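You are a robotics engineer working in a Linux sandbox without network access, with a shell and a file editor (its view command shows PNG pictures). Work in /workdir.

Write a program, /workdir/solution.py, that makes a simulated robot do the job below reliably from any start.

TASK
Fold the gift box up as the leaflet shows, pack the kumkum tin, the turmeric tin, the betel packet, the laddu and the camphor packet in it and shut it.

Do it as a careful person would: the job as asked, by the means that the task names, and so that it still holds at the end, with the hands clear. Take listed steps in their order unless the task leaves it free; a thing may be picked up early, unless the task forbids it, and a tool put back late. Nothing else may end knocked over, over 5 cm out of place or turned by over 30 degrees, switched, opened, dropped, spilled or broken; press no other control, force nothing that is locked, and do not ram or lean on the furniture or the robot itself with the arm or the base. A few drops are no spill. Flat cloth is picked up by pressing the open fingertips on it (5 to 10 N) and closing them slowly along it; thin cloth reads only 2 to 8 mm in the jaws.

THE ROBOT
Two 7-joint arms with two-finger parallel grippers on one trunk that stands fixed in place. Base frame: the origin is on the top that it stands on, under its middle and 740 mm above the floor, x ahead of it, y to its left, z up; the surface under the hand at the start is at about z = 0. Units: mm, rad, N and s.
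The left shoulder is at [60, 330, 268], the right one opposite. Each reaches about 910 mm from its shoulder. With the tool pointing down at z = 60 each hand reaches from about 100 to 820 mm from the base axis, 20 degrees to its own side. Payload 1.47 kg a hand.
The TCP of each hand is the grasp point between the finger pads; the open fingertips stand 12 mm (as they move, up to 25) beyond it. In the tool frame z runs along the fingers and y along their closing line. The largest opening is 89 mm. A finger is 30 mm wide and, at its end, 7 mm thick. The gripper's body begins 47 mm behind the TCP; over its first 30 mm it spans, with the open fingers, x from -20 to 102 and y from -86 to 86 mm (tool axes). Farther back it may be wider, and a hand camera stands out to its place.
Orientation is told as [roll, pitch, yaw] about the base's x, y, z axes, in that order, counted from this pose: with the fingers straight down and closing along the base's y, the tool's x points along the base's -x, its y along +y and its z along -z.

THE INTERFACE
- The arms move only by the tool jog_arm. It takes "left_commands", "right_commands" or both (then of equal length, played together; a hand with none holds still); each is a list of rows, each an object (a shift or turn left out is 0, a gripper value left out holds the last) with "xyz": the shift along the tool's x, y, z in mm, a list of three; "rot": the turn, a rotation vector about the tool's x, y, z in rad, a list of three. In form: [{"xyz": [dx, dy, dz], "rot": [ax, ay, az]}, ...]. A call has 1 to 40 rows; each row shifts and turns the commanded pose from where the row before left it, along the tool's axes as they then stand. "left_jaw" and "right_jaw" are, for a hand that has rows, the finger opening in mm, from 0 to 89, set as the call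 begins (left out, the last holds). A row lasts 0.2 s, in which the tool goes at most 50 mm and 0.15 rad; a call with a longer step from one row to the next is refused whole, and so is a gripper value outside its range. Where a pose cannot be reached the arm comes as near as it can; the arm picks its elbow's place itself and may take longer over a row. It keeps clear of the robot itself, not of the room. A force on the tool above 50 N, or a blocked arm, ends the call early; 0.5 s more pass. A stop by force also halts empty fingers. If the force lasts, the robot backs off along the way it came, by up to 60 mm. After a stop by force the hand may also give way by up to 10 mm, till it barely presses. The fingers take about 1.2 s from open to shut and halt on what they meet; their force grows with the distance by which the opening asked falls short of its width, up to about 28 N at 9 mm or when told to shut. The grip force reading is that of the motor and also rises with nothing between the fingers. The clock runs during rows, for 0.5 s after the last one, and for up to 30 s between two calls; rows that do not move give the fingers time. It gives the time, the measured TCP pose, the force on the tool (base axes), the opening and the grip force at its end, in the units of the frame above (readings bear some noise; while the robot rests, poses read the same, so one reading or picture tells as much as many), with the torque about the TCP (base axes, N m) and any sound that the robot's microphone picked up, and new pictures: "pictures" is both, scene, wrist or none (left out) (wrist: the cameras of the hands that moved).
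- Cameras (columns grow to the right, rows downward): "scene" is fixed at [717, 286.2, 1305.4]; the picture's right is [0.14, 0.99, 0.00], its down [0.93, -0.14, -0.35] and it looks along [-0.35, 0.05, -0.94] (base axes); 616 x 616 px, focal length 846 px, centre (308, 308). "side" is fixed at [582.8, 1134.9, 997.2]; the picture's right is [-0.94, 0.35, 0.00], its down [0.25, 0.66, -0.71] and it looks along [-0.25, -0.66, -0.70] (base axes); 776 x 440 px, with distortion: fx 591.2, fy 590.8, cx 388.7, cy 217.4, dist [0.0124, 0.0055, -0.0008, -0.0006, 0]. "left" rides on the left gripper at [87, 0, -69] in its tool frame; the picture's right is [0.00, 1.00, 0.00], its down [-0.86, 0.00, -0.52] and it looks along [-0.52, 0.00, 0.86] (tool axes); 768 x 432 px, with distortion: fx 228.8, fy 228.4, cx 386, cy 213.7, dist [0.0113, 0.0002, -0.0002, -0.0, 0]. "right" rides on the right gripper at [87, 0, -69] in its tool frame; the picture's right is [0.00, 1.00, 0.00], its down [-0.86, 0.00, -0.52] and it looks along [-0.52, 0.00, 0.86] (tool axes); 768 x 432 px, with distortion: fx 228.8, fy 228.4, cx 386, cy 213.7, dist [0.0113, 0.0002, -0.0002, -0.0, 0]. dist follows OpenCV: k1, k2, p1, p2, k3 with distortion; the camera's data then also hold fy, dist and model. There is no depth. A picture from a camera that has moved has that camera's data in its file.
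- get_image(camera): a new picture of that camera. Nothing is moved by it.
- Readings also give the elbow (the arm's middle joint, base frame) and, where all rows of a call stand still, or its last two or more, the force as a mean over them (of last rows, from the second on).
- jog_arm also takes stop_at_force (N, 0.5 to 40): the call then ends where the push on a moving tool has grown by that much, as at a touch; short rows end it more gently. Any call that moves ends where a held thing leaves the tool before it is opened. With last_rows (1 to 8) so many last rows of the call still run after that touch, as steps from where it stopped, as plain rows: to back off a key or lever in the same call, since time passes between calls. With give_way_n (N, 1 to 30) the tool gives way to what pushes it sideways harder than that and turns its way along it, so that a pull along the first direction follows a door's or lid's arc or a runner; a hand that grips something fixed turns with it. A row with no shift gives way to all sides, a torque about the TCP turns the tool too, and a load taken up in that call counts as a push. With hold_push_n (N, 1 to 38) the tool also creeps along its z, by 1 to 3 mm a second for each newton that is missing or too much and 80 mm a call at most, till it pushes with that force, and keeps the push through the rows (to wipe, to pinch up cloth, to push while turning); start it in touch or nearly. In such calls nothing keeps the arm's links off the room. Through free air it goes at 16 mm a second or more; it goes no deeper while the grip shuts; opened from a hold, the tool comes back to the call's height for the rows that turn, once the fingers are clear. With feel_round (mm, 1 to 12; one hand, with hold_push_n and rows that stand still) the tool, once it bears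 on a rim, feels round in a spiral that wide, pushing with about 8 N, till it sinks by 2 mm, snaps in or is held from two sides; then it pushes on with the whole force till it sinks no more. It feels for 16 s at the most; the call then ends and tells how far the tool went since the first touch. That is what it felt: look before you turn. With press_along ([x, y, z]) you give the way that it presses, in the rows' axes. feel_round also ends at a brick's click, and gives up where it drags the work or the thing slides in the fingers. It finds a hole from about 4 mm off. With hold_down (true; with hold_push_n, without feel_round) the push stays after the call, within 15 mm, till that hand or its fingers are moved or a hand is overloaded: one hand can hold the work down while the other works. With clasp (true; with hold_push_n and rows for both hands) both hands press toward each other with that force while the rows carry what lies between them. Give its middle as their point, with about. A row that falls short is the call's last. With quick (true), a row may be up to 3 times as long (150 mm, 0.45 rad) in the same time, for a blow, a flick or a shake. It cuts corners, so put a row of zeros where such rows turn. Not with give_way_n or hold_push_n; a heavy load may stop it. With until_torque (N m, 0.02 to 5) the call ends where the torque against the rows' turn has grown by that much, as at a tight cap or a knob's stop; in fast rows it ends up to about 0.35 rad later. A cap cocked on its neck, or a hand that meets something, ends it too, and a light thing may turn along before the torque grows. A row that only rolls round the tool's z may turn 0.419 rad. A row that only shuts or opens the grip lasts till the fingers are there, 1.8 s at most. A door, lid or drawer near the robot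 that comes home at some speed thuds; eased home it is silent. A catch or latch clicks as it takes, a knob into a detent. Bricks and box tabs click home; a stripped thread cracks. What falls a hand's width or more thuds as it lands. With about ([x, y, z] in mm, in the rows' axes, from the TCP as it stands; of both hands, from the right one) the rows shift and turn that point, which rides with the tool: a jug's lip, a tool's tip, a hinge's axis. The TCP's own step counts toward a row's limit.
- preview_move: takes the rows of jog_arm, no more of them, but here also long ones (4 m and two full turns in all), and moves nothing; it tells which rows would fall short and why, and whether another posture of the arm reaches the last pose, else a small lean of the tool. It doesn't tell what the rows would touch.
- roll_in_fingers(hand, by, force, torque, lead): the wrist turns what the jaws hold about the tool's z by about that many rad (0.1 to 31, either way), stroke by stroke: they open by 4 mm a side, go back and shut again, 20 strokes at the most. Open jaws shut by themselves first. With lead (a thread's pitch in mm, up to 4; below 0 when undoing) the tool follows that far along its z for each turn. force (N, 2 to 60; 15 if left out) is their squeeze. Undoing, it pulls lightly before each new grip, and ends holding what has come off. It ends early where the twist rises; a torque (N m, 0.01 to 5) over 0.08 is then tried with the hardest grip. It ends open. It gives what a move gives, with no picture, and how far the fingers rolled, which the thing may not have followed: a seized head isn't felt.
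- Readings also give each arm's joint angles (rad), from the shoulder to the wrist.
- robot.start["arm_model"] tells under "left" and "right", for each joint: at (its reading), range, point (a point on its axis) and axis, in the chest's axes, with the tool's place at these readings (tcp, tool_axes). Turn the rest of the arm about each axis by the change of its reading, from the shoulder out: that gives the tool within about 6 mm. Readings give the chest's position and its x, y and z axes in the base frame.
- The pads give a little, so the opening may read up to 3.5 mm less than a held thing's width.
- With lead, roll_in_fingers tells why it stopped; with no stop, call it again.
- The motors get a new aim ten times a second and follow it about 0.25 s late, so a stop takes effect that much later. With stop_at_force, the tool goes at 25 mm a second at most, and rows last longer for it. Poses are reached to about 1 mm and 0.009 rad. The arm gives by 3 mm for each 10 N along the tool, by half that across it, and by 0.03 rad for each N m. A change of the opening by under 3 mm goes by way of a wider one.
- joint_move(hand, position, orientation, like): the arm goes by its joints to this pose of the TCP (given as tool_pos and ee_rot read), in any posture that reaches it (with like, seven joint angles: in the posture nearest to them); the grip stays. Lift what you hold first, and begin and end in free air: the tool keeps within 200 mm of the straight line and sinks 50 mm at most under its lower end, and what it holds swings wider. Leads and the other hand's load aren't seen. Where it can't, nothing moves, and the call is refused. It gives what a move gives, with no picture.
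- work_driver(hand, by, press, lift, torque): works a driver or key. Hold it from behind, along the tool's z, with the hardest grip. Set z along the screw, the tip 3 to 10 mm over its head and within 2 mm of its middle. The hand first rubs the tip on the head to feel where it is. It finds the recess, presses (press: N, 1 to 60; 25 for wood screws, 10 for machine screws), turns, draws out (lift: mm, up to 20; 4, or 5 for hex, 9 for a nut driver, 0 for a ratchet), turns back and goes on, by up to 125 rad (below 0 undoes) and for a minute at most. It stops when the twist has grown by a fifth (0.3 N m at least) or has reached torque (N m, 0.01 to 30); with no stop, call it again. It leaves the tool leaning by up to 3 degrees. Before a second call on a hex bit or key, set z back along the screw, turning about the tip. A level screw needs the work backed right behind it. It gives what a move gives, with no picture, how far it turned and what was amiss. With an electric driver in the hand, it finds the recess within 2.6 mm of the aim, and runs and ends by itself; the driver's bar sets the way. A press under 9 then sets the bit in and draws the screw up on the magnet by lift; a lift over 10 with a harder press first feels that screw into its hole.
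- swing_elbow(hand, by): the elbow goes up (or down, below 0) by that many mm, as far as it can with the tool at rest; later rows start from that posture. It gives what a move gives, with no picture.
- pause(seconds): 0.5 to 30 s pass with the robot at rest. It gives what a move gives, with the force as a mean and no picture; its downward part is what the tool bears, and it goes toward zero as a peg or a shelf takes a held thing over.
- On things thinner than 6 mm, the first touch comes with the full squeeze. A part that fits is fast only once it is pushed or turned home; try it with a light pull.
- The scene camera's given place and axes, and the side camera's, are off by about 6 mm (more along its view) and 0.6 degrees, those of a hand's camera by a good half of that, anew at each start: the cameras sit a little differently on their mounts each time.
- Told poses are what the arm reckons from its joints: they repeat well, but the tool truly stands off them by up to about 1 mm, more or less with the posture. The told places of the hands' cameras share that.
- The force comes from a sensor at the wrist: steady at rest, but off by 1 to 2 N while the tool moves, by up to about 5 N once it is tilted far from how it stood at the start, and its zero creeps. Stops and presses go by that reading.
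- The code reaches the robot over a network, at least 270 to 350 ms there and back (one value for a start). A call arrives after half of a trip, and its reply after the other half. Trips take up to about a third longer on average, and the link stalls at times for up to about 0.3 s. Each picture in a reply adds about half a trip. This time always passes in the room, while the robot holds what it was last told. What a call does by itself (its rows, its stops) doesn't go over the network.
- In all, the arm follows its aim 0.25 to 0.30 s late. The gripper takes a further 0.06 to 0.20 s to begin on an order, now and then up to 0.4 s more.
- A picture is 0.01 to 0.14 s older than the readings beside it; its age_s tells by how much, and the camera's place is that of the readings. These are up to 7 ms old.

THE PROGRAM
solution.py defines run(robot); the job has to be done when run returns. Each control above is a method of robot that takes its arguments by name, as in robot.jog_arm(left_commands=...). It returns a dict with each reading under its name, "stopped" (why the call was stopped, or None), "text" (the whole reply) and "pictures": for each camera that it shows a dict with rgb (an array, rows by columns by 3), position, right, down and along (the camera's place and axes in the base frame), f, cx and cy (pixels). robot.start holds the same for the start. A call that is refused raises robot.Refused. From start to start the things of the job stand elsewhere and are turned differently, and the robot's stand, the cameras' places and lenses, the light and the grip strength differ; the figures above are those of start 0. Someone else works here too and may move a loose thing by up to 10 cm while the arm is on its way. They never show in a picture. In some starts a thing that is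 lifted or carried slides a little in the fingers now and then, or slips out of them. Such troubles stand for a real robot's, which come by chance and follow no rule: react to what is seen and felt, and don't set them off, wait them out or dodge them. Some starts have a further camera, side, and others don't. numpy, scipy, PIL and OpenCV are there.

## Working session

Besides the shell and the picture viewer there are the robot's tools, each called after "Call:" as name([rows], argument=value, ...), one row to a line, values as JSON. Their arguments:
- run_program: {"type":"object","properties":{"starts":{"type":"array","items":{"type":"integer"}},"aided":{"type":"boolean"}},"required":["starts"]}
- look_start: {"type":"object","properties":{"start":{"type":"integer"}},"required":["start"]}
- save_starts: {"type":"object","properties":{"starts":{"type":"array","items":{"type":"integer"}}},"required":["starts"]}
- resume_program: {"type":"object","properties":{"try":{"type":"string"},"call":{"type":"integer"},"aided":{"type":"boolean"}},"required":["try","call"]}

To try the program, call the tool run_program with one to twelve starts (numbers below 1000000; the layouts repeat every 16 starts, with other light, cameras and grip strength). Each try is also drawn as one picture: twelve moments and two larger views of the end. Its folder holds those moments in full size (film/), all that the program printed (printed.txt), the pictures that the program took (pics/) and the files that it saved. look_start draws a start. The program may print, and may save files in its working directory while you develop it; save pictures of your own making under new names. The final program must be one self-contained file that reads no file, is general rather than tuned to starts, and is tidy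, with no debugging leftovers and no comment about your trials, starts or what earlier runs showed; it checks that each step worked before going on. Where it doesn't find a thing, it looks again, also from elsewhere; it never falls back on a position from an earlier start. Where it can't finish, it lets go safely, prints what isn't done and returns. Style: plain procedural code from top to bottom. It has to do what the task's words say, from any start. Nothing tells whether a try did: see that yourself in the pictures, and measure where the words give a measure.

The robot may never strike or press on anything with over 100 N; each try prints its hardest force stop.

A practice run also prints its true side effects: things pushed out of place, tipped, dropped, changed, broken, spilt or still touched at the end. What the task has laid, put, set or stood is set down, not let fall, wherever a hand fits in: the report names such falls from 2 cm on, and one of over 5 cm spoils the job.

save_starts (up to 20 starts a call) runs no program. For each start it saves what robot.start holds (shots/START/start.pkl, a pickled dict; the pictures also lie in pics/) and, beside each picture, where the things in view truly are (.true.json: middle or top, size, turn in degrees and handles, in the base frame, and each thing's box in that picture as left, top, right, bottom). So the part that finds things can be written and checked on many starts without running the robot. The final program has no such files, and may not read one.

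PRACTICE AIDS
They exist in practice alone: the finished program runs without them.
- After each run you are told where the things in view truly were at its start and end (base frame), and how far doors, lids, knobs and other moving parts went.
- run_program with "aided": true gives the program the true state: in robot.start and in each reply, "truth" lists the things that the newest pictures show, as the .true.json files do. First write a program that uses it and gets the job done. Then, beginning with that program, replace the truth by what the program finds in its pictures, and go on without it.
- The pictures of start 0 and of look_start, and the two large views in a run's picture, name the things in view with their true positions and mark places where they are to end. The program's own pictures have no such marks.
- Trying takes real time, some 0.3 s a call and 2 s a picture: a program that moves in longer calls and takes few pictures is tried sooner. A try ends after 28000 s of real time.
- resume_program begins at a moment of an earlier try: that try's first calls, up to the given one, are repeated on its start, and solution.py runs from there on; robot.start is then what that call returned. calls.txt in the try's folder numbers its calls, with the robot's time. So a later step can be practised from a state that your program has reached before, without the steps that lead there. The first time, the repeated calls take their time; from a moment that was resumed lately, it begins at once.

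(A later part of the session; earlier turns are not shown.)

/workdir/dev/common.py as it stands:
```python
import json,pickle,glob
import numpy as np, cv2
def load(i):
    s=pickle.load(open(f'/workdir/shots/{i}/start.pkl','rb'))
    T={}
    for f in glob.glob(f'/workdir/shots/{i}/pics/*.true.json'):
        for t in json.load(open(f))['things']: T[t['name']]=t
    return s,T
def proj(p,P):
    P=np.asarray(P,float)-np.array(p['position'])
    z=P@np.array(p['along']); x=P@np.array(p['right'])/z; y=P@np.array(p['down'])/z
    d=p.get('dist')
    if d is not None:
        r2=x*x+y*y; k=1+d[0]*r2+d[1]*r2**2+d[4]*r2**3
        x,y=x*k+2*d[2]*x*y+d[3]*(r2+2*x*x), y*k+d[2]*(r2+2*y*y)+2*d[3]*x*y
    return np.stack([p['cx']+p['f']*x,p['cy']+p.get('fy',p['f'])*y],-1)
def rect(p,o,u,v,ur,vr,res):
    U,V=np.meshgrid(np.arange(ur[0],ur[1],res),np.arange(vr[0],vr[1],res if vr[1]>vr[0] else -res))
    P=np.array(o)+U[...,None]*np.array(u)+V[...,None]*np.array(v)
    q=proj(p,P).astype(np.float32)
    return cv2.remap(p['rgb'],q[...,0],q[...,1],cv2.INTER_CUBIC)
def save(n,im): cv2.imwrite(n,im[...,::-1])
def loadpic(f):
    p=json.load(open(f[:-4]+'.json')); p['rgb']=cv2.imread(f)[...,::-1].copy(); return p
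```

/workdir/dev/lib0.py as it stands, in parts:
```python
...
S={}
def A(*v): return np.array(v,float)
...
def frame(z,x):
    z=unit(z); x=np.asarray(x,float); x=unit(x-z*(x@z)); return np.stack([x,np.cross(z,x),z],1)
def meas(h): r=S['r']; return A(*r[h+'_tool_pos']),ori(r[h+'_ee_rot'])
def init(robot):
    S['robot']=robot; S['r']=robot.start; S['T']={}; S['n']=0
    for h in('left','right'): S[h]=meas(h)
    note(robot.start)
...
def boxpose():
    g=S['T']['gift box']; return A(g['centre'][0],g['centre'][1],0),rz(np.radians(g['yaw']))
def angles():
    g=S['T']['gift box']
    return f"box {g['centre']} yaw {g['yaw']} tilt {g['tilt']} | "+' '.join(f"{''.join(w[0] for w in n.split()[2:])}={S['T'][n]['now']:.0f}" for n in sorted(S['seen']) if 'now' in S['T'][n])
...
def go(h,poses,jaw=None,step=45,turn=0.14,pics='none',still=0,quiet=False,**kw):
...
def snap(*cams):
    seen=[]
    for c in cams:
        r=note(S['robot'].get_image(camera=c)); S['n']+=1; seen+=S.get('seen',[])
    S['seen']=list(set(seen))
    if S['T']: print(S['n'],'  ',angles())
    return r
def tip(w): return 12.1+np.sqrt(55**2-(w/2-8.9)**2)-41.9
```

```bash
cd /workdir; cat runs/014_start9/printed.txt | cut -c1-1200; python3 - <<'E'
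import sys; sys.path.insert(0,'/workdir/dev')
from common import *
for i in range(16):
  for j in (i,i+16):
    s,T=load(j); g=T['gift box']
    print(j,g['centre'],g['yaw'],T.get('gift box leaflet',{}).get('centre'),T['laddu']['centre'],s['left_tool_pos'],list(s['pictures']),s['pictures']['scene']['position'],s['pictures']['scene']['rgb'].shape,s['pictures']['left']['rgb'].shape,s['pictures']['left']['f'])
E
```

```text
1 jm right 2.3 [ 0.   0.1 -0.2] [0.035, -0.351, -0.447, 2.295, -0.159, 1.171, 1.243] None
2 jm left 7.8 [-0.4  0.4  0.3] [-0.791, -1.004, 1.267, 2.431, 0.977, 1.328, 1.477] None
{'stopped': None, 'left hand would fall short': "row 6, 7, 8, 9 (row 6: the arm would meet the robot's body; short by 18.0 mm and 0.0 rad; no clear posture reaches the last pose from here)", 'pictures': {}}
left hand would fall short: row 6, 7, 8, 9 (row 6: the arm would meet the robot's body; short by 18.0 mm and 0.0 rad; no clear posture reaches the last pose from here)
own front rows 2.. = 300,280.. left hand would fall short: row 8, 9, 10, 11, 12 (row 8: the arm would meet the robot's body; short by 16.0 mm and 0.0 rad; no clear posture reaches the last pose from here)
own front cam out rows 2.. = 300,280.. left hand would fall short: row 8, 9, 10, 11, 12 (row 8: the arm would meet the robot's body; short by 16.0 mm and 0.0 rad; no clear posture reaches the last pose from here; it does with the tool turned by [-0.367, 0.367, 0.0] rad about the base axes)
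own inner rows 2.. = 300,280.. left hand would fall short: row 8, 9, 10, 11, 12 (row 8: the arm would meet the robot's body; short by 16.0 mm and 0.0 rad; no clear posture reaches the last pose from here)
other rows 2.. = 300,280.. left hand would fall short: row 11, 12 (row 11: the arm would meet the other arm; short by 9.0 mm and 0.0 rad; no clear posture reaches the last pose from here)
other rows 2.. = 300,280.. left hand would fall short: row 2, 3, 4, 5, 6, 7, 8, 9, 10, 11, 12 (row 2: the arm would meet the robot's body; short by 62.0 mm and 0.419 rad; no clear posture reaches the last pose from here)
3 jm right 12.6 [-0.5  0.4 -0.3] [0.578, -0.002, 0.094, 2.608, 0.002, 0.536, 2.243] None
tool-tool y: 220,200.. left hand would fall short: row 9, 10, 11 (row 9: the arm would meet the other arm; short by 20.0 mm and 0.0 rad; no clear posture reaches the last pose from here; it does with the tool turned by [0.0, 0.524, 0.0] rad about the base axes)
tool-tool y: 220,200.. left hand would fall short: row 6, 7, 8, 9, 10, 11 (row 6: the arm would meet the robot's body; short by 20.0 mm and 0.0 rad; no clear posture reaches the last pose from here; it does with the tool turned by [-0.524, 0.0, 0.0] rad about the base axes)
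tool-tool x: row2 220,200.. left hand would fall short: row 9, 10, 11, 12 (row 9: the arm would meet the other arm; short by 20.0 mm and 0.0 rad; no clear posture reaches the last pose from here; it does with the tool turned by [0.0, 0.524, 0.0] rad about the base axes)
22.621421813964844
0 [175.0, 240.0, 2.0] -132.0 [451.0, -33.0, 133.0] [493.0, 392.0, 24.0] [374.9, 464.1, 341.9] ['scene', 'right', 'left', 'side'] [ 717.   286.2 1305.4] (616, 616, 3) (432, 768, 3) 228.8
16 [175.0, 240.0, 2.0] -132.0 [451.0, -33.0, 133.0] [493.0, 392.0, 24.0] [385.5, 511.9, 327.7] ['scene', 'right', 'left', 'side'] [ 441.5  410.  1381.9] (616, 616, 3) (432, 768, 3) 228.8
1 [267.0, 213.0, 2.0] 53.0 [458.0, -7.0, 133.0] [490.0, 521.0, 24.0] [369.6, 428.0, 318.9] ['scene', 'right', 'left', 'side'] [663.9 267.9 999.2] (616, 616, 3) (432, 768, 3) 228.8
17 [267.0, 213.0, 2.0] 53.0 [458.0, -7.0, 133.0] [490.0, 521.0, 24.0] [350.8, 522.6, 343.1] ['scene', 'right', 'left', 'side'] [ 431.4  369.2 1060.7] (616, 616, 3) (432, 768, 3) 228.8
2 [147.0, -74.0, 2.0] -82.0 [545.0, 6.0, 133.0] [258.0, 351.0, 24.0] [68.8, 730.1, 318.9] ['scene', 'right', 'left', 'side'] [ 374.4  435.8 1098.7] (616, 616, 3) (432, 768, 3) 228.8
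18 [147.0, -74.0, 2.0] -82.0 [545.0, 6.0, 133.0] [258.0, 351.0, 24.0] [68.9, 730.6, 343.0] ['scene', 'right', 'left', 'side'] [   7.4  -15.2 1075.9] (616, 616, 3) (432, 768, 3) 228.8
3 [503.0, -683.0, 2.0] -18.0 None [397.0, -318.0, 24.0] [387.8, -54.6, 319.8] ['scene', 'right', 'left', 'side'] [ 501.8 -794.7 1044.7] (616, 616, 3) (432, 768, 3) 228.8
19 [503.0, -683.0, 2.0] -18.0 None [397.0, -318.0, 24.0] [389.1, -43.6, 315.4] ['scene', 'right', 'left', 'side'] [ 482.1 -423.2 1447.1] (616, 616, 3) (432, 768, 3) 228.8
4 [232.0, 244.0, 2.0] 166.0 [516.0, 175.0, 133.0] [166.0, 615.0, 24.0] [68.1, 730.4, 273.7] ['scene', 'right', 'left', 'side'] [ 435.4  408.1 1053.7] (616, 616, 3) (432, 768, 3) 228.8
20 [232.0, 244.0, 2.0] 166.0 [516.0, 175.0, 133.0] [166.0, 615.0, 24.0] [68.2, 730.5, 339.9] ['scene', 'right', 'left', 'side'] [ 368.4  366.9 1065.7] (616, 616, 3) (432, 768, 3) 228.8
5 [197.0, -222.0, 2.0] 90.0 None [238.0, -505.0, 24.0] [460.8, -49.6, 212.4] ['scene', 'right', 'left', 'side'] [ 653.3 -257.7 1310.8] (616, 616, 3) (432, 768, 3) 228.8
21 [197.0, -222.0, 2.0] 90.0 None [238.0, -505.0, 24.0] [389.9, -35.3, 331.5] ['scene', 'right', 'left', 'side'] [ 483.1 -159.7 1348.3] (616, 616, 3) (432, 768, 3) 228.8
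6 [587.0, 462.0, 2.0] -127.0 [459.0, 803.0, 133.0] [435.0, 211.0, 24.0] [412.0, 491.0, 293.5] ['scene', 'right', 'left', 'side'] [ 879.4  432.  1005.6] (616, 616, 3) (432, 768, 3) 228.8
22 [587.0, 462.0, 2.0] -127.0 [459.0, 803.0, 133.0] [435.0, 211.0, 24.0] [362.5, 532.8, 253.8] ['scene', 'right', 'left', 'side'] [ 795.2  279.7 1006.9] (616, 616, 3) (432, 768, 3) 228.8
7 [129.0, -62.0, 2.0] -93.0 [544.0, -70.0, 133.0] [300.0, 285.0, 24.0] [415.5, 487.6, 265.6] ['scene', 'right', 'left', 'side'] [  13.9  154.7 1074.5] (616, 616, 3) (432, 768, 3) 228.8
23 [129.0, -62.0, 2.0] -93.0 [544.0, -70.0, 133.0] [300.0, 285.0, 24.0] [360.8, 424.1, 339.5] ['scene', 'right', 'left', 'side'] [ 248.2   37.  1058.5] (616, 616, 3) (432, 768, 3) 228.8
8 [209.0, 273.0, 2.0] -127.0 [531.0, 34.0, 133.0] [508.0, 505.0, 24.0] [186.3, 710.0, 250.1] ['scene', 'right', 'left', 'side'] [ 359.7  624.1 1015.8] (616, 616, 3) (432, 768, 3) 228.8
24 [209.0, 273.0, 2.0] -127.0 [531.0, 34.0, 133.0] [508.0, 505.0, 24.0] [458.2, 477.6, 268.8] ['scene', 'right', 'left', 'side'] [ 476.6  278.5 1010.5] (616, 616, 3) (432, 768, 3) 228.8
9 [259.0, -12.0, 2.0] 70.0 None [262.0, -272.0, 24.0] [459.5, -54.4, 244.2] ['scene', 'right', 'left', 'side'] [ 385.7 -145.3 1074.7] (616, 616, 3) (432, 768, 3) 228.8
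25 [259.0, -12.0, 2.0] 70.0 None [262.0, -272.0, 24.0] [462.8, -3.8, 288.5] ['scene', 'right', 'left', 'side'] [ 467.7  -41.1 1030.9] (616, 616, 3) (432, 768, 3) 228.8
10 [514.0, -618.0, 2.0] -37.0 None [417.0, -254.0, 24.0] [462.5, -14.0, 332.4] ['scene', 'right', 'left', 'side'] [ 550.2 -505.9 1095.5] (616, 616, 3) (432, 768, 3) 228.8
26 [514.0, -618.0, 2.0] -37.0 None [417.0, -254.0, 24.0] [462.6, -13.3, 294.9] ['scene', 'right', 'left', 'side'] [ 444.7 -855.8 1378.3] (616, 616, 3) (432, 768, 3) 228.8
11 [126.0, 121.0, 2.0] 127.0 None [431.0, -99.0, 24.0] [446.9, 120.0, 275.8] ['scene', 'right', 'left', 'side'] [ 344.5  103.5 1111.5] (616, 616, 3) (432, 768, 3) 228.8
27 [126.0, 121.0, 2.0] 127.0 None [431.0, -99.0, 24.0] [482.5, 131.8, 235.2] ['scene', 'right', 'left', 'side'] [ 589.4    9.  1048.2] (616, 616, 3) (432, 768, 3) 228.8
12 [246.0, 401.0, 2.0] -131.0 [500.0, 8.0, 133.0] [579.0, 456.0, 24.0] [403.7, 467.1, 319.3] ['scene', 'right', 'left', 'side'] [ 366.8  224.2 1060.1] (616, 616, 3) (432, 768, 3) 228.8
28 [246.0, 401.0, 2.0] -131.0 [500.0, 8.0, 133.0] [579.0, 456.0, 24.0] [349.7, 399.5, 337.9] ['scene', 'right', 'left', 'side'] [ 274.5  590.2 1055.7] (616, 616, 3) (432, 768, 3) 228.8
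13 [300.0, 264.0, 2.0] 80.0 [485.0, 29.0, 133.0] [510.0, 491.0, 24.0] [397.9, 483.9, 315.0] ['scene', 'right', 'left', 'side'] [  20.7  -10.3 1290.5] (616, 616, 3) (432, 768, 3) 228.8
29 [300.0, 264.0, 2.0] 80.0 [485.0, 29.0, 133.0] [510.0, 491.0, 24.0] [388.5, 509.5, 283.8] ['scene', 'right', 'left', 'side'] [ 479.4  373.3 1012.2] (616, 616, 3) (432, 768, 3) 228.8
14 [259.0, -172.0, 2.0] 89.0 None [130.0, -559.0, 24.0] [387.8, -55.0, 279.2] ['scene', 'right', 'left', 'side'] [ 435.5    6.9 1385.4] (616, 616, 3) (432, 768, 3) 228.8
30 [259.0, -172.0, 2.0] 89.0 None [130.0, -559.0, 24.0] [462.0, -24.2, 329.4] ['scene', 'right', 'left', 'side'] [ 441.9 -378.5 1079.8] (616, 616, 3) (432, 768, 3) 228.8
15 [257.0, -212.0, 2.0] 112.0 None [302.0, -535.0, 24.0] [385.1, -72.4, 315.9] ['scene', 'right', 'left', 'side'] [ 432.2 -344.1 1062.9] (616, 616, 3) (432, 768, 3) 228.8
31 [257.0, -212.0, 2.0] 112.0 None [302.0, -534.0, 24.0] [388.5, -53.9, 332.5] ['scene', 'right', 'left', 'side'] [ 586.1    9.5 1321.8] (616, 616, 3) (432, 768, 3) 228.8
```

```bash
cd /workdir; ls; ls dev runs; cat dev/lib0.py; cat dev/common.py
```

```text
dev
pics
runs
shots
solution.py
start0
dev:
common.py
e1.py
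e2.py
e3.py
e4.py
e5.py
e6.py
e7.py
e8.py
lib0.py
mont.py

runs:
002_start9
003_start9
004_start9
005_start9
006_start9
007_start9
008_start9
009_start9
010_start9
011_start9
012_start9
013_start9
014_start9
import numpy as np, cv2, json, time
from scipy.spatial.transform import Rotation as Rot
np.set_printoptions(precision=1,suppress=True,linewidth=200)
DOWN=np.diag([-1.,1,-1])
S={}
def A(*v): return np.array(v,float)
def unit(v): v=np.asarray(v,float); return v/np.linalg.norm(v)
def rv(v): return Rot.from_rotvec(v).as_matrix()
def rz(a): return rv([0,0,a])
def ori(e): return Rot.from_euler('xyz',e).as_matrix()@DOWN
def eul(R): return Rot.from_matrix(R@DOWN).as_euler('xyz')
def frame(z,x):
    z=unit(z); x=np.asarray(x,float); x=unit(x-z*(x@z)); return np.stack([x,np.cross(z,x),z],1)
def meas(h): r=S['r']; return A(*r[h+'_tool_pos']),ori(r[h+'_ee_rot'])
def init(robot):
    S['robot']=robot; S['r']=robot.start; S['T']={}; S['n']=0
    for h in('left','right'): S[h]=meas(h)
    note(robot.start)
def note(r):
    S['r']=r
    t=r.get('truth')
    if t:
        if isinstance(t,dict): t=t['things']
        S['seen']=[x['name'] for x in t]
        for x in t: S['T'][x['name']]=x
    return r
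def boxpose():
    g=S['T']['gift box']; return A(g['centre'][0],g['centre'][1],0),rz(np.radians(g['yaw']))
def angles():
    g=S['T']['gift box']
    return f"box {g['centre']} yaw {g['yaw']} tilt {g['tilt']} | "+' '.join(f"{''.join(w[0] for w in n.split()[2:])}={S['T'][n]['now']:.0f}" for n in sorted(S['seen']) if 'now' in S['T'][n])
def rows_to(h,poses,step=45,turn=0.14):
    p,R=S[h]; rows=[]
    for q,Q in poses:
        w=Rot.from_matrix(R.T@Q).as_rotvec()
        n=max(1,int(np.ceil(max(np.linalg.norm(q-p)/step,np.linalg.norm(w)/turn)-1e-6)))
        d=(q-p)/n
        for k in range(n):
            rows.append({'xyz':(R.T@d).tolist(),'rot':(w/n).tolist()}); R=R@rv(w/n)
        p=q; R=Q
    return rows,(p,R)
def go(h,poses,jaw=None,step=45,turn=0.14,pics='none',still=0,quiet=False,**kw):
    rows,end=rows_to(h,poses,step,turn)
    rows+= [{'xyz':[0,0,0]}]*still
    while rows:
        part,rows=rows[:40],rows[40:]
        a={h+'_commands':part,**kw}
        if jaw is not None: a[h+'_jaw']=jaw
        if not rows and pics!='none': a['pictures']=pics
        r=note(S['robot'].jog_arm(**a)); S['n']+=1
        if r['stopped']: break
    S[h]=meas(h) if (r['stopped'] or 'hold_push_n' in kw) else end
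    if not quiet:
        m,M=meas(h)
        print(S['n'],h,'t',r['time_s'],'err',m-end[0],'rerr %.3f'%np.linalg.norm(Rot.from_matrix(M.T@end[1]).as_rotvec()),'pos',m,'F',r[h+'_contact_force'],'w',r[h+'_grip_width'],'stop',(r['stopped'] or '')[:50],[l for l in r['text'].split('\n') if 'sound' in l or 'heard' in l])
    return r
def jm(h,p,R,like=None):
    a=dict(hand=h,position=list(map(float,p)),orientation=eul(R).tolist())
    if like is not None: a['like']=like
    r=note(S['robot'].joint_move(**a)); S[h]=(np.array(p,float),R); S['n']+=1
    print(S['n'],'jm',h,r['time_s'],meas(h)[0]-p,r[h+'_joint angles'],r['stopped'])
    return r
def snap(*cams):
    seen=[]
    for c in cams:
        r=note(S['robot'].get_image(camera=c)); S['n']+=1; seen+=S.get('seen',[])
    S['seen']=list(set(seen))
    if S['T']: print(S['n'],'  ',angles())
    return r
def tip(w): return 12.1+np.sqrt(55**2-(w/2-8.9)**2)-41.9
import json,pickle,glob
import numpy as np, cv2
def load(i):
    s=pickle.load(open(f'/workdir/shots/{i}/start.pkl','rb'))
    T={}
    for f in glob.glob(f'/workdir/shots/{i}/pics/*.true.json'):
        for t in json.load(open(f))['things']: T[t['name']]=t
    return s,T
def proj(p,P):
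    P=np.asarray(P,float)-np.array(p['position'])
    z=P@np.array(p['along']); x=P@np.array(p['right'])/z; y=P@np.array(p['down'])/z
    d=p.get('dist')
    if d is not None:
        r2=x*x+y*y; k=1+d[0]*r2+d[1]*r2**2+d[4]*r2**3
        x,y=x*k+2*d[2]*x*y+d[3]*(r2+2*x*x), y*k+d[2]*(r2+2*y*y)+2*d[3]*x*y
    return np.stack([p['cx']+p['f']*x,p['cy']+p.get('fy',p['f'])*y],-1)
def rect(p,o,u,v,ur,vr,res):
    U,V=np.meshgrid(np.arange(ur[0],ur[1],res),np.arange(vr[0],vr[1],res if vr[1]>vr[0] else -res))
    P=np.array(o)+U[...,None]*np.array(u)+V[...,None]*np.array(v)
    q=proj(p,P).astype(np.float32)
    return cv2.remap(p['rgb'],q[...,0],q[...,1],cv2.INTER_CUBIC)
def save(n,im): cv2.imwrite(n,im[...,::-1])
def loadpic(f):
    p=json.load(open(f[:-4]+'.json')); p['rgb']=cv2.imread(f)[...,::-1].copy(); return p
```

View /workdir/start0/pics/000_scene.png

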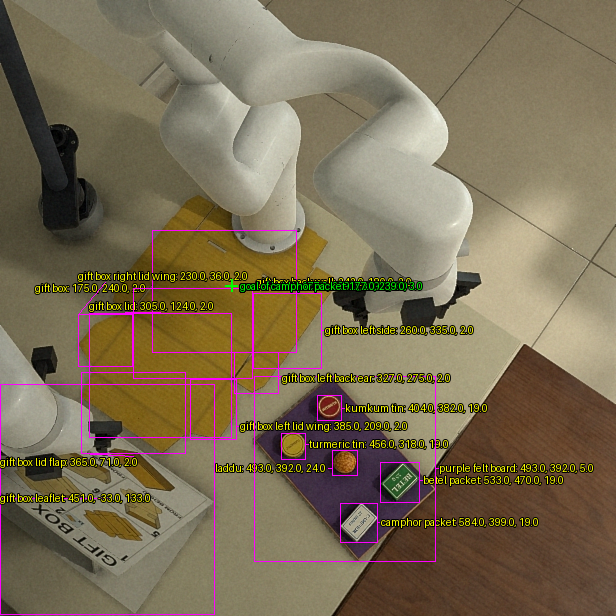

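```bash
cd /workdir; ls shots/0/pics pics | head -60; cat dev/mont.py; python3 dev/mont.py /tmp/m1.png 4 460 $(for i in 0 1 2 3 4 5 6 7; do ls shots/$i/pics/*scene.png; done); python3 dev/mont.py /tmp/m2.png 4 460 $(for i in 8 9 10 11 12 13 14 15; do ls shots/$i/pics/*scene.png; done); cat dev/e7.py
```

```text
pics:

shots/0/pics:
000_left.json
000_left.png
000_left.true.json
000_right.json
000_right.png
000_right.true.json
000_scene.json
000_scene.png
000_scene.true.json
000_side.json
000_side.png
000_side.true.json
import sys,cv2,numpy as np
# usage: mont.py out cols height files...
out,cols,H=sys.argv[1],int(sys.argv[2]),int(sys.argv[3])
ims=[]
for f in sys.argv[4:]:
    im=cv2.imread(f); im=cv2.resize(im,(int(im.shape[1]*H/im.shape[0]),H),interpolation=cv2.INTER_CUBIC if H>im.shape[0] else cv2.INTER_AREA)
    cv2.putText(im,f.split('/')[-1][:-4],(4,18),0,0.6,(0,0,255),2); ims.append(im)
rows=[np.hstack(ims[i:i+cols]) for i in range(0,len(ims),cols)]
W=max(r.shape[1] for r in rows)
cv2.imwrite(out,np.vstack([np.pad(r,((0,0),(0,W-r.shape[1]),(0,0))) for r in rows]))
def run(robot):
    init(robot)
    c,B=A(260.5,-12,0),rz(np.radians(70))
    W=lambda *v:c+B@A(*v)
    D=lambda *v:B@A(*v)
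    def Rl(a): return frame(D(-np.sin(a),0,-np.cos(a)),D(0,-1,0))
    sg=np.sign(Rl(0)[:,1]@D(1,0,0))
    off=A(0,-sg*7,24.4)
    def P(x,z,a): return (W(x,0,z)-Rl(a)@off,Rl(a))
    def Q(deg,r=36):
        a=np.radians(deg); return P(101.6+r*np.cos(a)+1.5*np.sin(a),1.5+r*np.sin(a)-1.5*np.cos(a),0.6)
    def rep(s=''):
        m,M=meas('left'); print(s,'   tip',B.T@(m+M@off-c),'F',B.T@A(*S['r']['left_contact_force']), S['T'].get('gift box right side',{}).get('now'))
    go('left',[P(120,80,0.7),P(170,80,0.6)],quiet=True)
    go('left',[P(170,30,0.6)],jaw=0,still=6,quiet=True,pics='wrist');rep('free')
    for d in (55,60,65,70,80,90,100):
        go('left',[Q(d+4)],step=5,still=5,quiet=True,pics='wrist');rep('reload')
    for d in (90,80,70,60):
        go('left',[Q(d+4)],step=5,still=5,quiet=True,pics='wrist');rep('unload')
    for T in (5,10,30,60):
        go('left',[Q(d) for d in range(64,105,10)],step=10,still=1,quiet=True)
        for k in range(max(1,T//30)): r=note(robot.pause(seconds=min(T,30)))
        rep('held %d'%T)
        go('left',[Q(d) for d in range(104,44,-10)]+[P(150,25,0.6)],step=10,still=1,quiet=True,pics='wrist');rep('free')
```

View /tmp/m1.png

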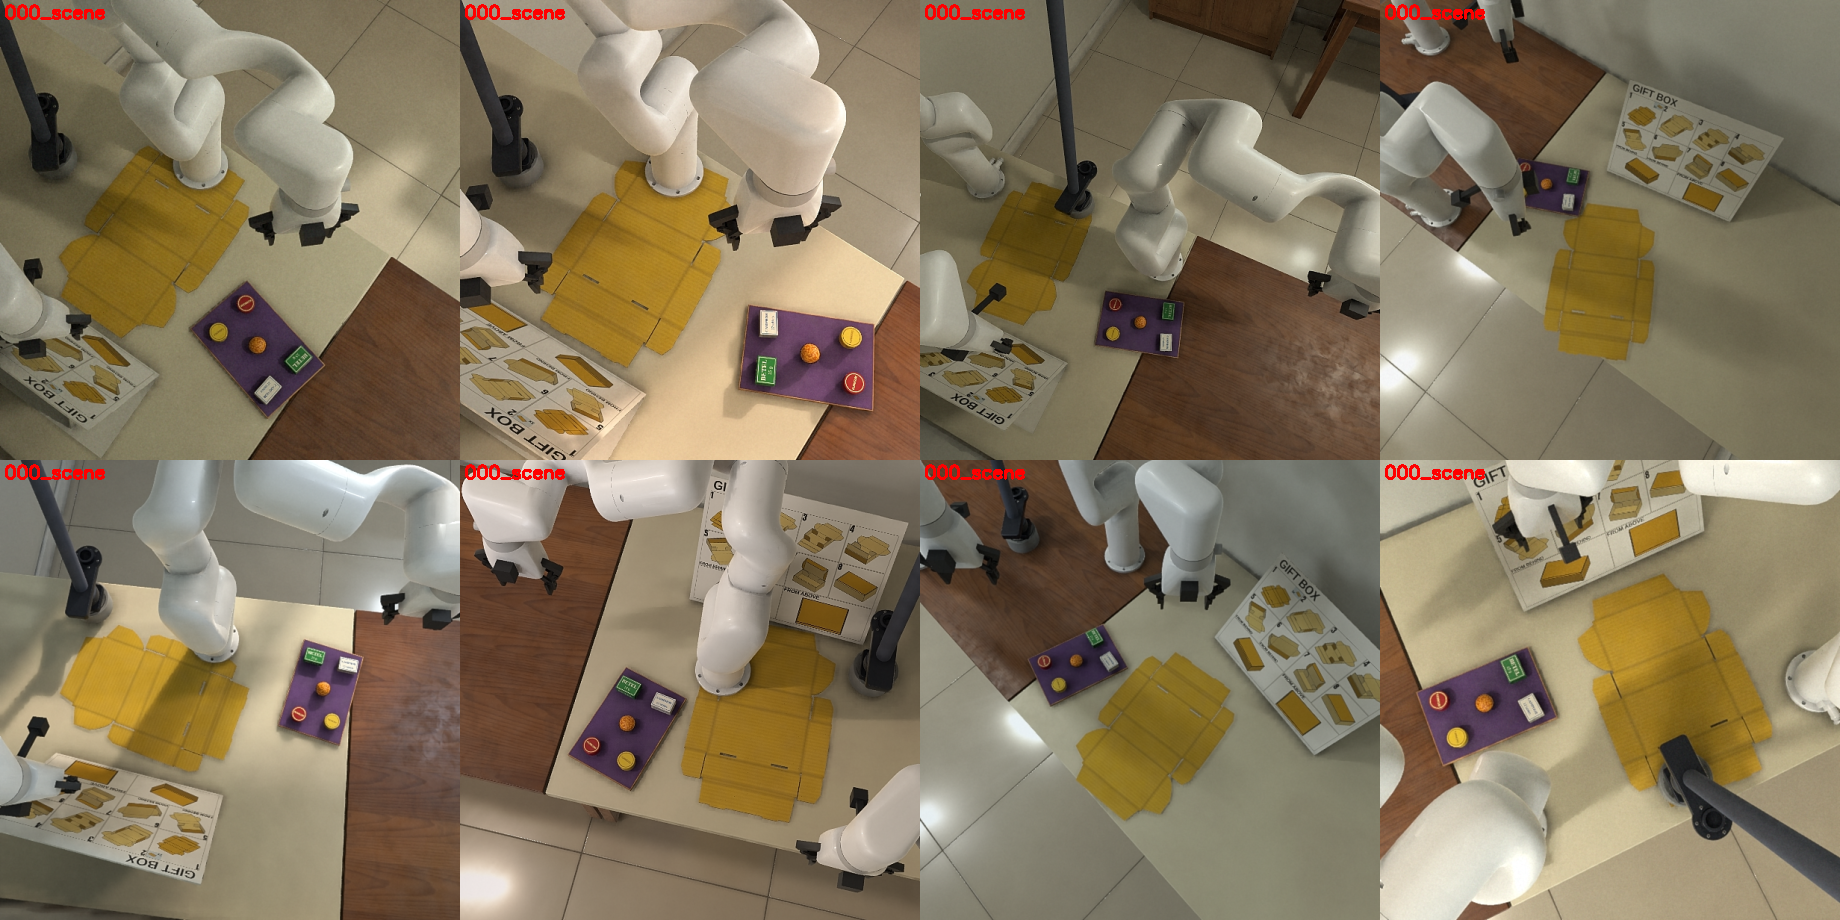

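View /tmp/m2.png

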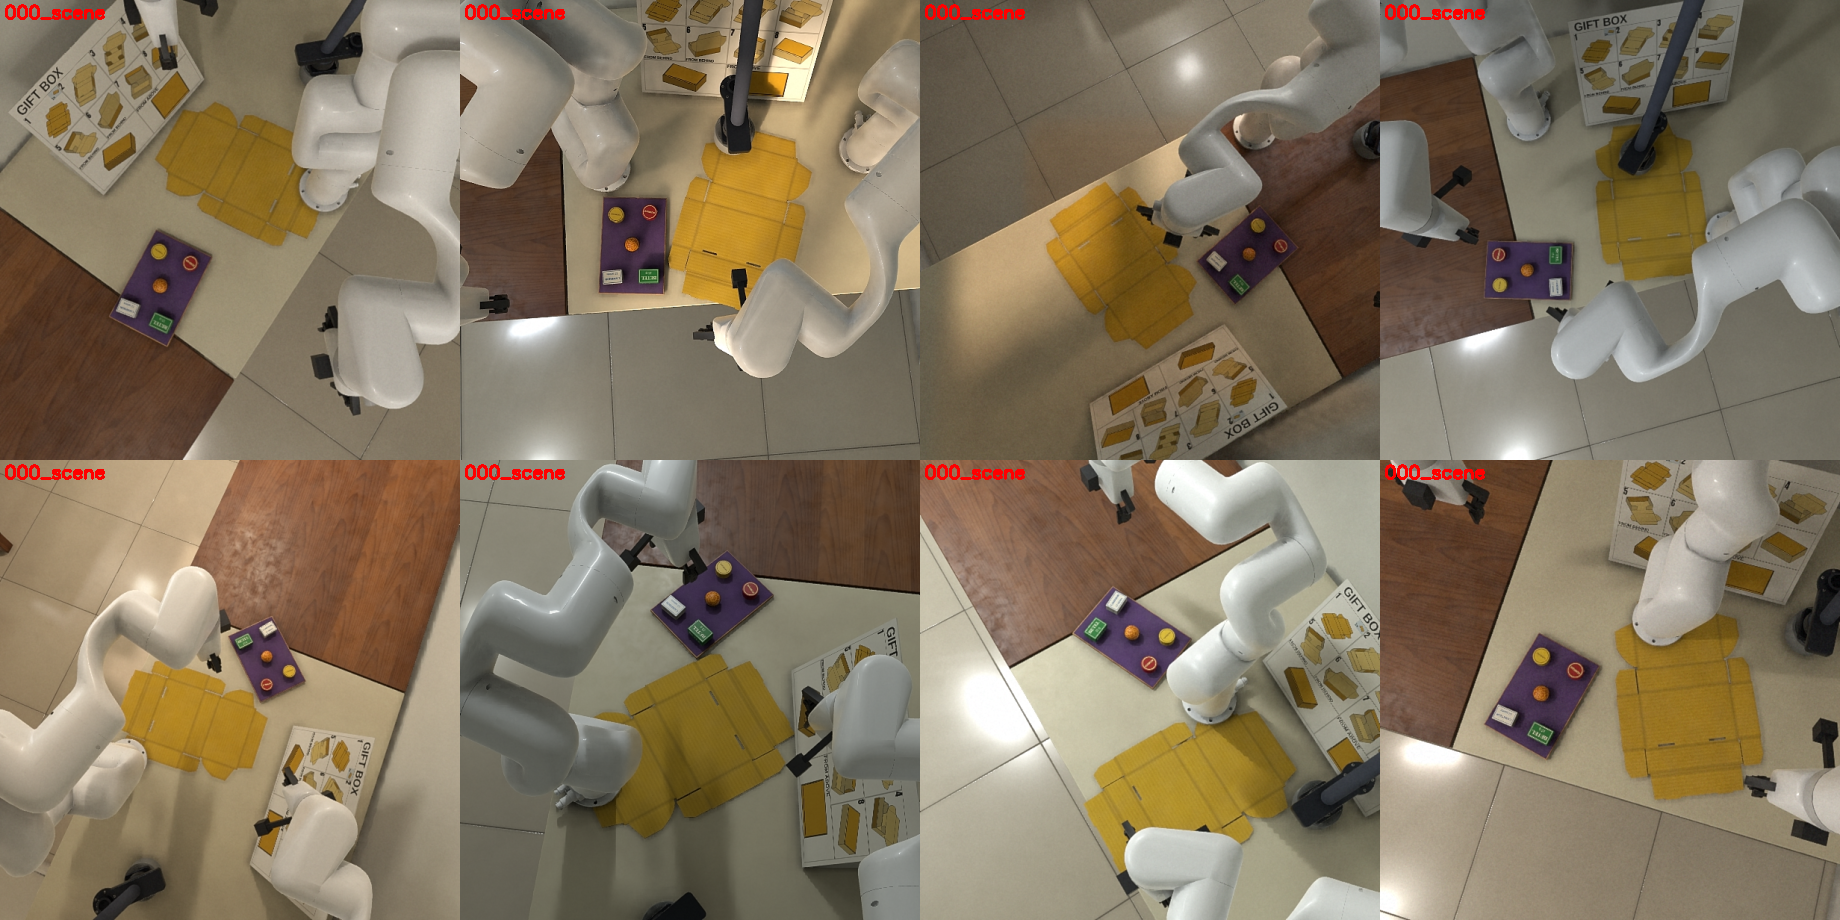

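```bash
cd /workdir; cat > dev/e9.py <<'EOF'
EZ=A(0,0,1)
def lean(u,v,l): return frame(np.sin(l)*u-np.cos(l)*EZ,v)
def run(robot):
    init(robot)
    h='left'
    c,B=boxpose(); print(angles())
    u=B@A(1,0,0); v=B@A(0,1,0); o=c+u*101.6
    if v@(o-A(60,330,0))<0: v=-v
    def P(x,z,l,w):
        R=lean(u,v,l); n=np.cos(l)*u+np.sin(l)*EZ
        return o+u*x+EZ*z+(w/2+7)*n-tip(w)*R[:,2],R
    def rep(s,name='gift box right side'):
        r=S['r']; m,M=meas(h); w=r[h+'_grip_width']; n=M[:,1]*np.sign(M[:,1]@u)
        k=m-(w/2+7)*n+tip(w)*M[:,2]-o; F=A(*r[h+'_contact_force'])
        print(s,'corner %.1f %.1f'%(k@u,k[2]),'lean %.1f'%np.degrees(np.arcsin(n[2])),'w',w,'gf',r[h+'_gripper_force'],'F %.1f %.1f'%(F@u,F[2]),'M',r[h+'_moment'],r['stopped'],angles()[:50],S['T'][name]['now'])
    x0=51.4+4-96
    go(h,[P(x0,120,-0.035,89)],jaw=89,pics='wrist')
    go(h,[P(x0,12,-0.035,89)],pics='wrist');rep('above')
    go(h,[P(x0,-5,-0.035,89)],step=1,stop_at_force=3);rep('touch')
    go(h,[P(x0,1,-0.035,89)],still=1,quiet=True);rep('press')
    go(h,[P(x0,0,-0.035,82)],jaw=78,still=3,quiet=True,pics='wrist');rep('pinch')
    for l,j in ((4,78),(8,78),(12,75),(16,75),(20,72),(24,69),(28,65),(32,61)):
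        w=S['r'][h+'_grip_width']
        go(h,[P(x0+2,-0.5,np.radians(l),min(w,j+4))],jaw=j,quiet=True,pics='wrist',turn=0.05);rep('l%d'%l)
    snap('scene')
    go(h,[P(x0+2,20,np.radians(20),89),P(x0,60,0,89)],jaw=89,pics='wrist');rep('free')
EOF
cat dev/lib0.py dev/e9.py > solution.py
```

```text
(no output)
```

Call:
run_program(starts=[6], aided=true)

```text
start 6: the program ran to its end; ended at 27 s after 15 calls; force stops 0; side effects: none; picture: runs/016_start6/film.png
truly, at the start (base frame, mm): gift box middle [587.0, 462.0, 2.0], turned -127.0 degrees; kumkum tin middle [439.0, 122.0, 19.0], turned 19.0 degrees; gift box inside top [588.0, 461.0, 3.0], turned -127.0 degrees; turmeric tin middle [507.0, 169.0, 19.0], turned 23.0 degrees; betel packet middle [360.0, 256.0, 19.0], turned 31.0 degrees; laddu middle [435.0, 211.0, 24.0], turned 27.0 degrees; camphor packet middle [434.0, 302.0, 19.0], turned 35.0 degrees; gift box right front ear middle [439.0, 415.0, 2.0], turned to -0.0 degrees (shut 90.0, open 0.0); gift box inner wall middle [470.0, 551.0, 2.0], turned to -0.0 degrees (shut 90.0, open 0.0); gift box wall top middle [492.0, 534.0, 2.0], turned to -0.0 degrees (shut 90.0, open 0.0); gift box front wall middle [515.0, 516.0, 2.0], turned to -0.0 degrees (shut 90.0, open 0.0); gift box right side middle [510.0, 361.0, 2.0], turned to 0.0 degrees (shut 90.0, open 0.0); gift box left front ear middle [592.0, 618.0, 2.0], turned to -0.0 degrees (shut 90.0, open 0.0); gift box leaflet middle [459.0, 803.0, 133.0], turned 36.0 degrees; purple felt board middle [435.0, 211.0, 5.0], turned 29.0 degrees; gift box right back ear middle [582.0, 307.0, 2.0], turned to 0.0 degrees (shut 90.0, open 0.0)
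truly, at the end (base frame, mm): gift box middle [587.0, 462.0, 2.0], turned -127.0 degrees; kumkum tin middle [439.0, 122.0, 19.0], turned 19.0 degrees; gift box inside top [588.0, 461.0, 3.0], turned -127.0 degrees; turmeric tin middle [507.0, 169.0, 19.0], turned 23.0 degrees; betel packet middle [360.0, 256.0, 19.0], turned 31.0 degrees; laddu middle [435.0, 211.0, 24.0], turned 27.0 degrees; camphor packet middle [434.0, 302.0, 19.0], turned 35.0 degrees; gift box right front ear middle [439.0, 415.0, 2.0], turned to -0.0 degrees (shut 90.0, open 0.0); gift box wall top middle [492.0, 534.0, 2.0], turned to -0.0 degrees (shut 90.0, open 0.0); gift box inner wall middle [470.0, 551.0, 2.0], turned to -0.0 degrees (shut 90.0, open 0.0); gift box front wall middle [515.0, 516.0, 2.0], turned to -0.0 degrees (shut 90.0, open 0.0); gift box right side middle [510.0, 361.0, 2.0], turned to 0.0 degrees (shut 90.0, open 0.0); gift box right back ear middle [582.0, 307.0, 2.0], turned to 0.0 degrees (shut 90.0, open 0.0); gift box left front ear middle [592.0, 618.0, 2.0], turned to -0.0 degrees (shut 90.0, open 0.0); gift box back wall middle [659.0, 408.0, 2.0], turned to -0.0 degrees (shut 90.0, open 0.0); purple felt board middle [435.0, 211.0, 5.0], turned 29.0 degrees
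truly, parts that move: gift box right front ear turns from 90 (shut) to 0 (open) degrees: -0 at the start, -0 to -0 on the way, -0 at the end; gift box inner wall turns from 90 (shut) to 0 (open) degrees: -0 at the start, -0 to -0 on the way, -0 at the end; gift box wall top turns from 90 (shut) to 0 (open) degrees: -0 at the start, -0 to -0 on the way, -0 at the end; gift box front wall turns from 90 (shut) to 0 (open) degrees: -0 at the start, -0 to -0 on the way, -0 at the end; gift box right side turns from 90 (shut) to 0 (open) degrees: 0 at the start, 0 to 0 on the way, 0 at the end; gift box left front ear turns from 90 (shut) to 0 (open) degrees: -0 at the start, -0 to -0 on the way, -0 at the end; gift box right back ear turns from 90 (shut) to 0 (open) degrees: 0 at the start, 0 to 0 on the way, 0 at the end; gift box back wall turns from 90 (shut) to 0 (open) degrees: -0 at the start, -0 to -0 on the way, -0 at the end
box [587.0, 462.0, 2.0] yaw -127.0 tilt 0 | fw=-0 iw=-0 lfe=-0 rbe=0 rfe=-0 rs=0 wt=-0
1 left t 3.2 err [-61.2  68.8  94.8] rerr 1.443 pos [457.9 440.6 225.1] F [0.1, 0.1, -0.5] w 88.9 stop  []
2 left t 5.5 err [-62.7  70.5  93.6] rerr 1.445 pos [456.4 442.3 115.9] F [-0.1, 0.3, 0.1] w 88.9 stop  []
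above corner -13.9 104.3 lean -0.6 w 88.9 gf 0.2 F -0.2 0.1 M [-0.05, -0.02, 0.0] None box [587.0, 462.0, 2.0] yaw -127.0 tilt 0 | bw=-0  0.0
3 left t 10.0 err [-62.6  70.4  94.5] rerr 1.443 pos [456.5 442.2  99.8] F [-0.4, 0.2, -0.2] w 88.9 stop  []
touch corner -13.9 88.3 lean -0.7 w 88.9 gf 0.1 F 0.1 -0.2 M [-0.03, -0.06, 0.0] None box [587.0, 462.0, 2.0] yaw -127.0 tilt 0 | bw=-0  0.0
press corner -13.9 93.2 lean -0.7 w 88.9 gf 0.0 F -0.1 -0.3 M [-0.01, 0.02, -0.01] None box [587.0, 462.0, 2.0] yaw -127.0 tilt 0 | bw=-0  0.0
pinch corner -14.7 91.0 lean -0.7 w 78.0 gf 0.1 F -0.2 0.0 M [-0.05, 0.01, 0.0] None box [587.0, 462.0, 2.0] yaw -127.0 tilt 0 | bw=-0  0.0
l4 corner -14.8 91.0 lean -0.7 w 78.0 gf 0.1 F -0.4 -0.2 M [-0.05, 0.03, -0.01] None box [587.0, 462.0, 2.0] yaw -127.0 tilt 0 | bw=-0  0.0
l8 corner -14.8 91.0 lean -0.7 w 78.0 gf 0.1 F -0.0 -0.4 M [-0.03, -0.02, -0.01] None box [587.0, 462.0, 2.0] yaw -127.0 tilt 0 | bw=-0  0.0
l12 corner -14.6 89.9 lean -0.7 w 74.9 gf 0.1 F -0.0 -0.2 M [-0.03, -0.01, -0.01] None box [587.0, 462.0, 2.0] yaw -127.0 tilt 0 | bw=-0  0.0
l16 corner -14.6 89.9 lean -0.7 w 74.9 gf 0.1 F -0.3 -0.1 M [-0.07, -0.01, -0.01] None box [587.0, 462.0, 2.0] yaw -127.0 tilt 0 | bw=-0  0.0
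l20 corner -14.4 89.1 lean -0.7 w 72.2 gf 0.1 F -0.2 -0.2 M [-0.05, 0.01, -0.01] None box [587.0, 462.0, 2.0] yaw -127.0 tilt 0 | bw=-0  0.0
l24 corner -14.2 88.0 lean -0.7 w 68.6 gf 0.0 F -0.3 -0.2 M [-0.08, -0.02, -0.01] None box [587.0, 462.0, 2.0] yaw -127.0 tilt 0 | bw=-0  0.0
l28 corner -13.3 88.2 lean -0.7 w 64.7 gf 0.1 F -0.6 -0.1 M [-0.07, 0.05, 0.0] None box [587.0, 462.0, 2.0] yaw -127.0 tilt 0 | bw=-0  0.0
l32 corner -13.0 87.3 lean -0.7 w 60.8 gf 0.0 F -0.3 0.0 M [-0.04, 0.05, 0.0] None box [587.0, 462.0, 2.0] yaw -127.0 tilt 0 | bw=-0  0.0
14    box [587.0, 462.0, 2.0] yaw -127.0 tilt 0 | bw=-0 fw=-0 iw=-0 lfe=-0 rbe=0 rfe=-0 rs=0 wt=-0
15 left t 27.2 err [-95.4  88.9  50.7] rerr 1.533 pos [423.9 461.1 122.8] F [0.2, 0.1, 0.0] w 88.9 stop  []
free corner -9.0 140.3 lean -32.6 w 88.9 gf 0.1 F -0.2 0.0 M [-0.01, 0.03, -0.02] None box [587.0, 462.0, 2.0] yaw -127.0 tilt 0 | bw=-0  0.0
```

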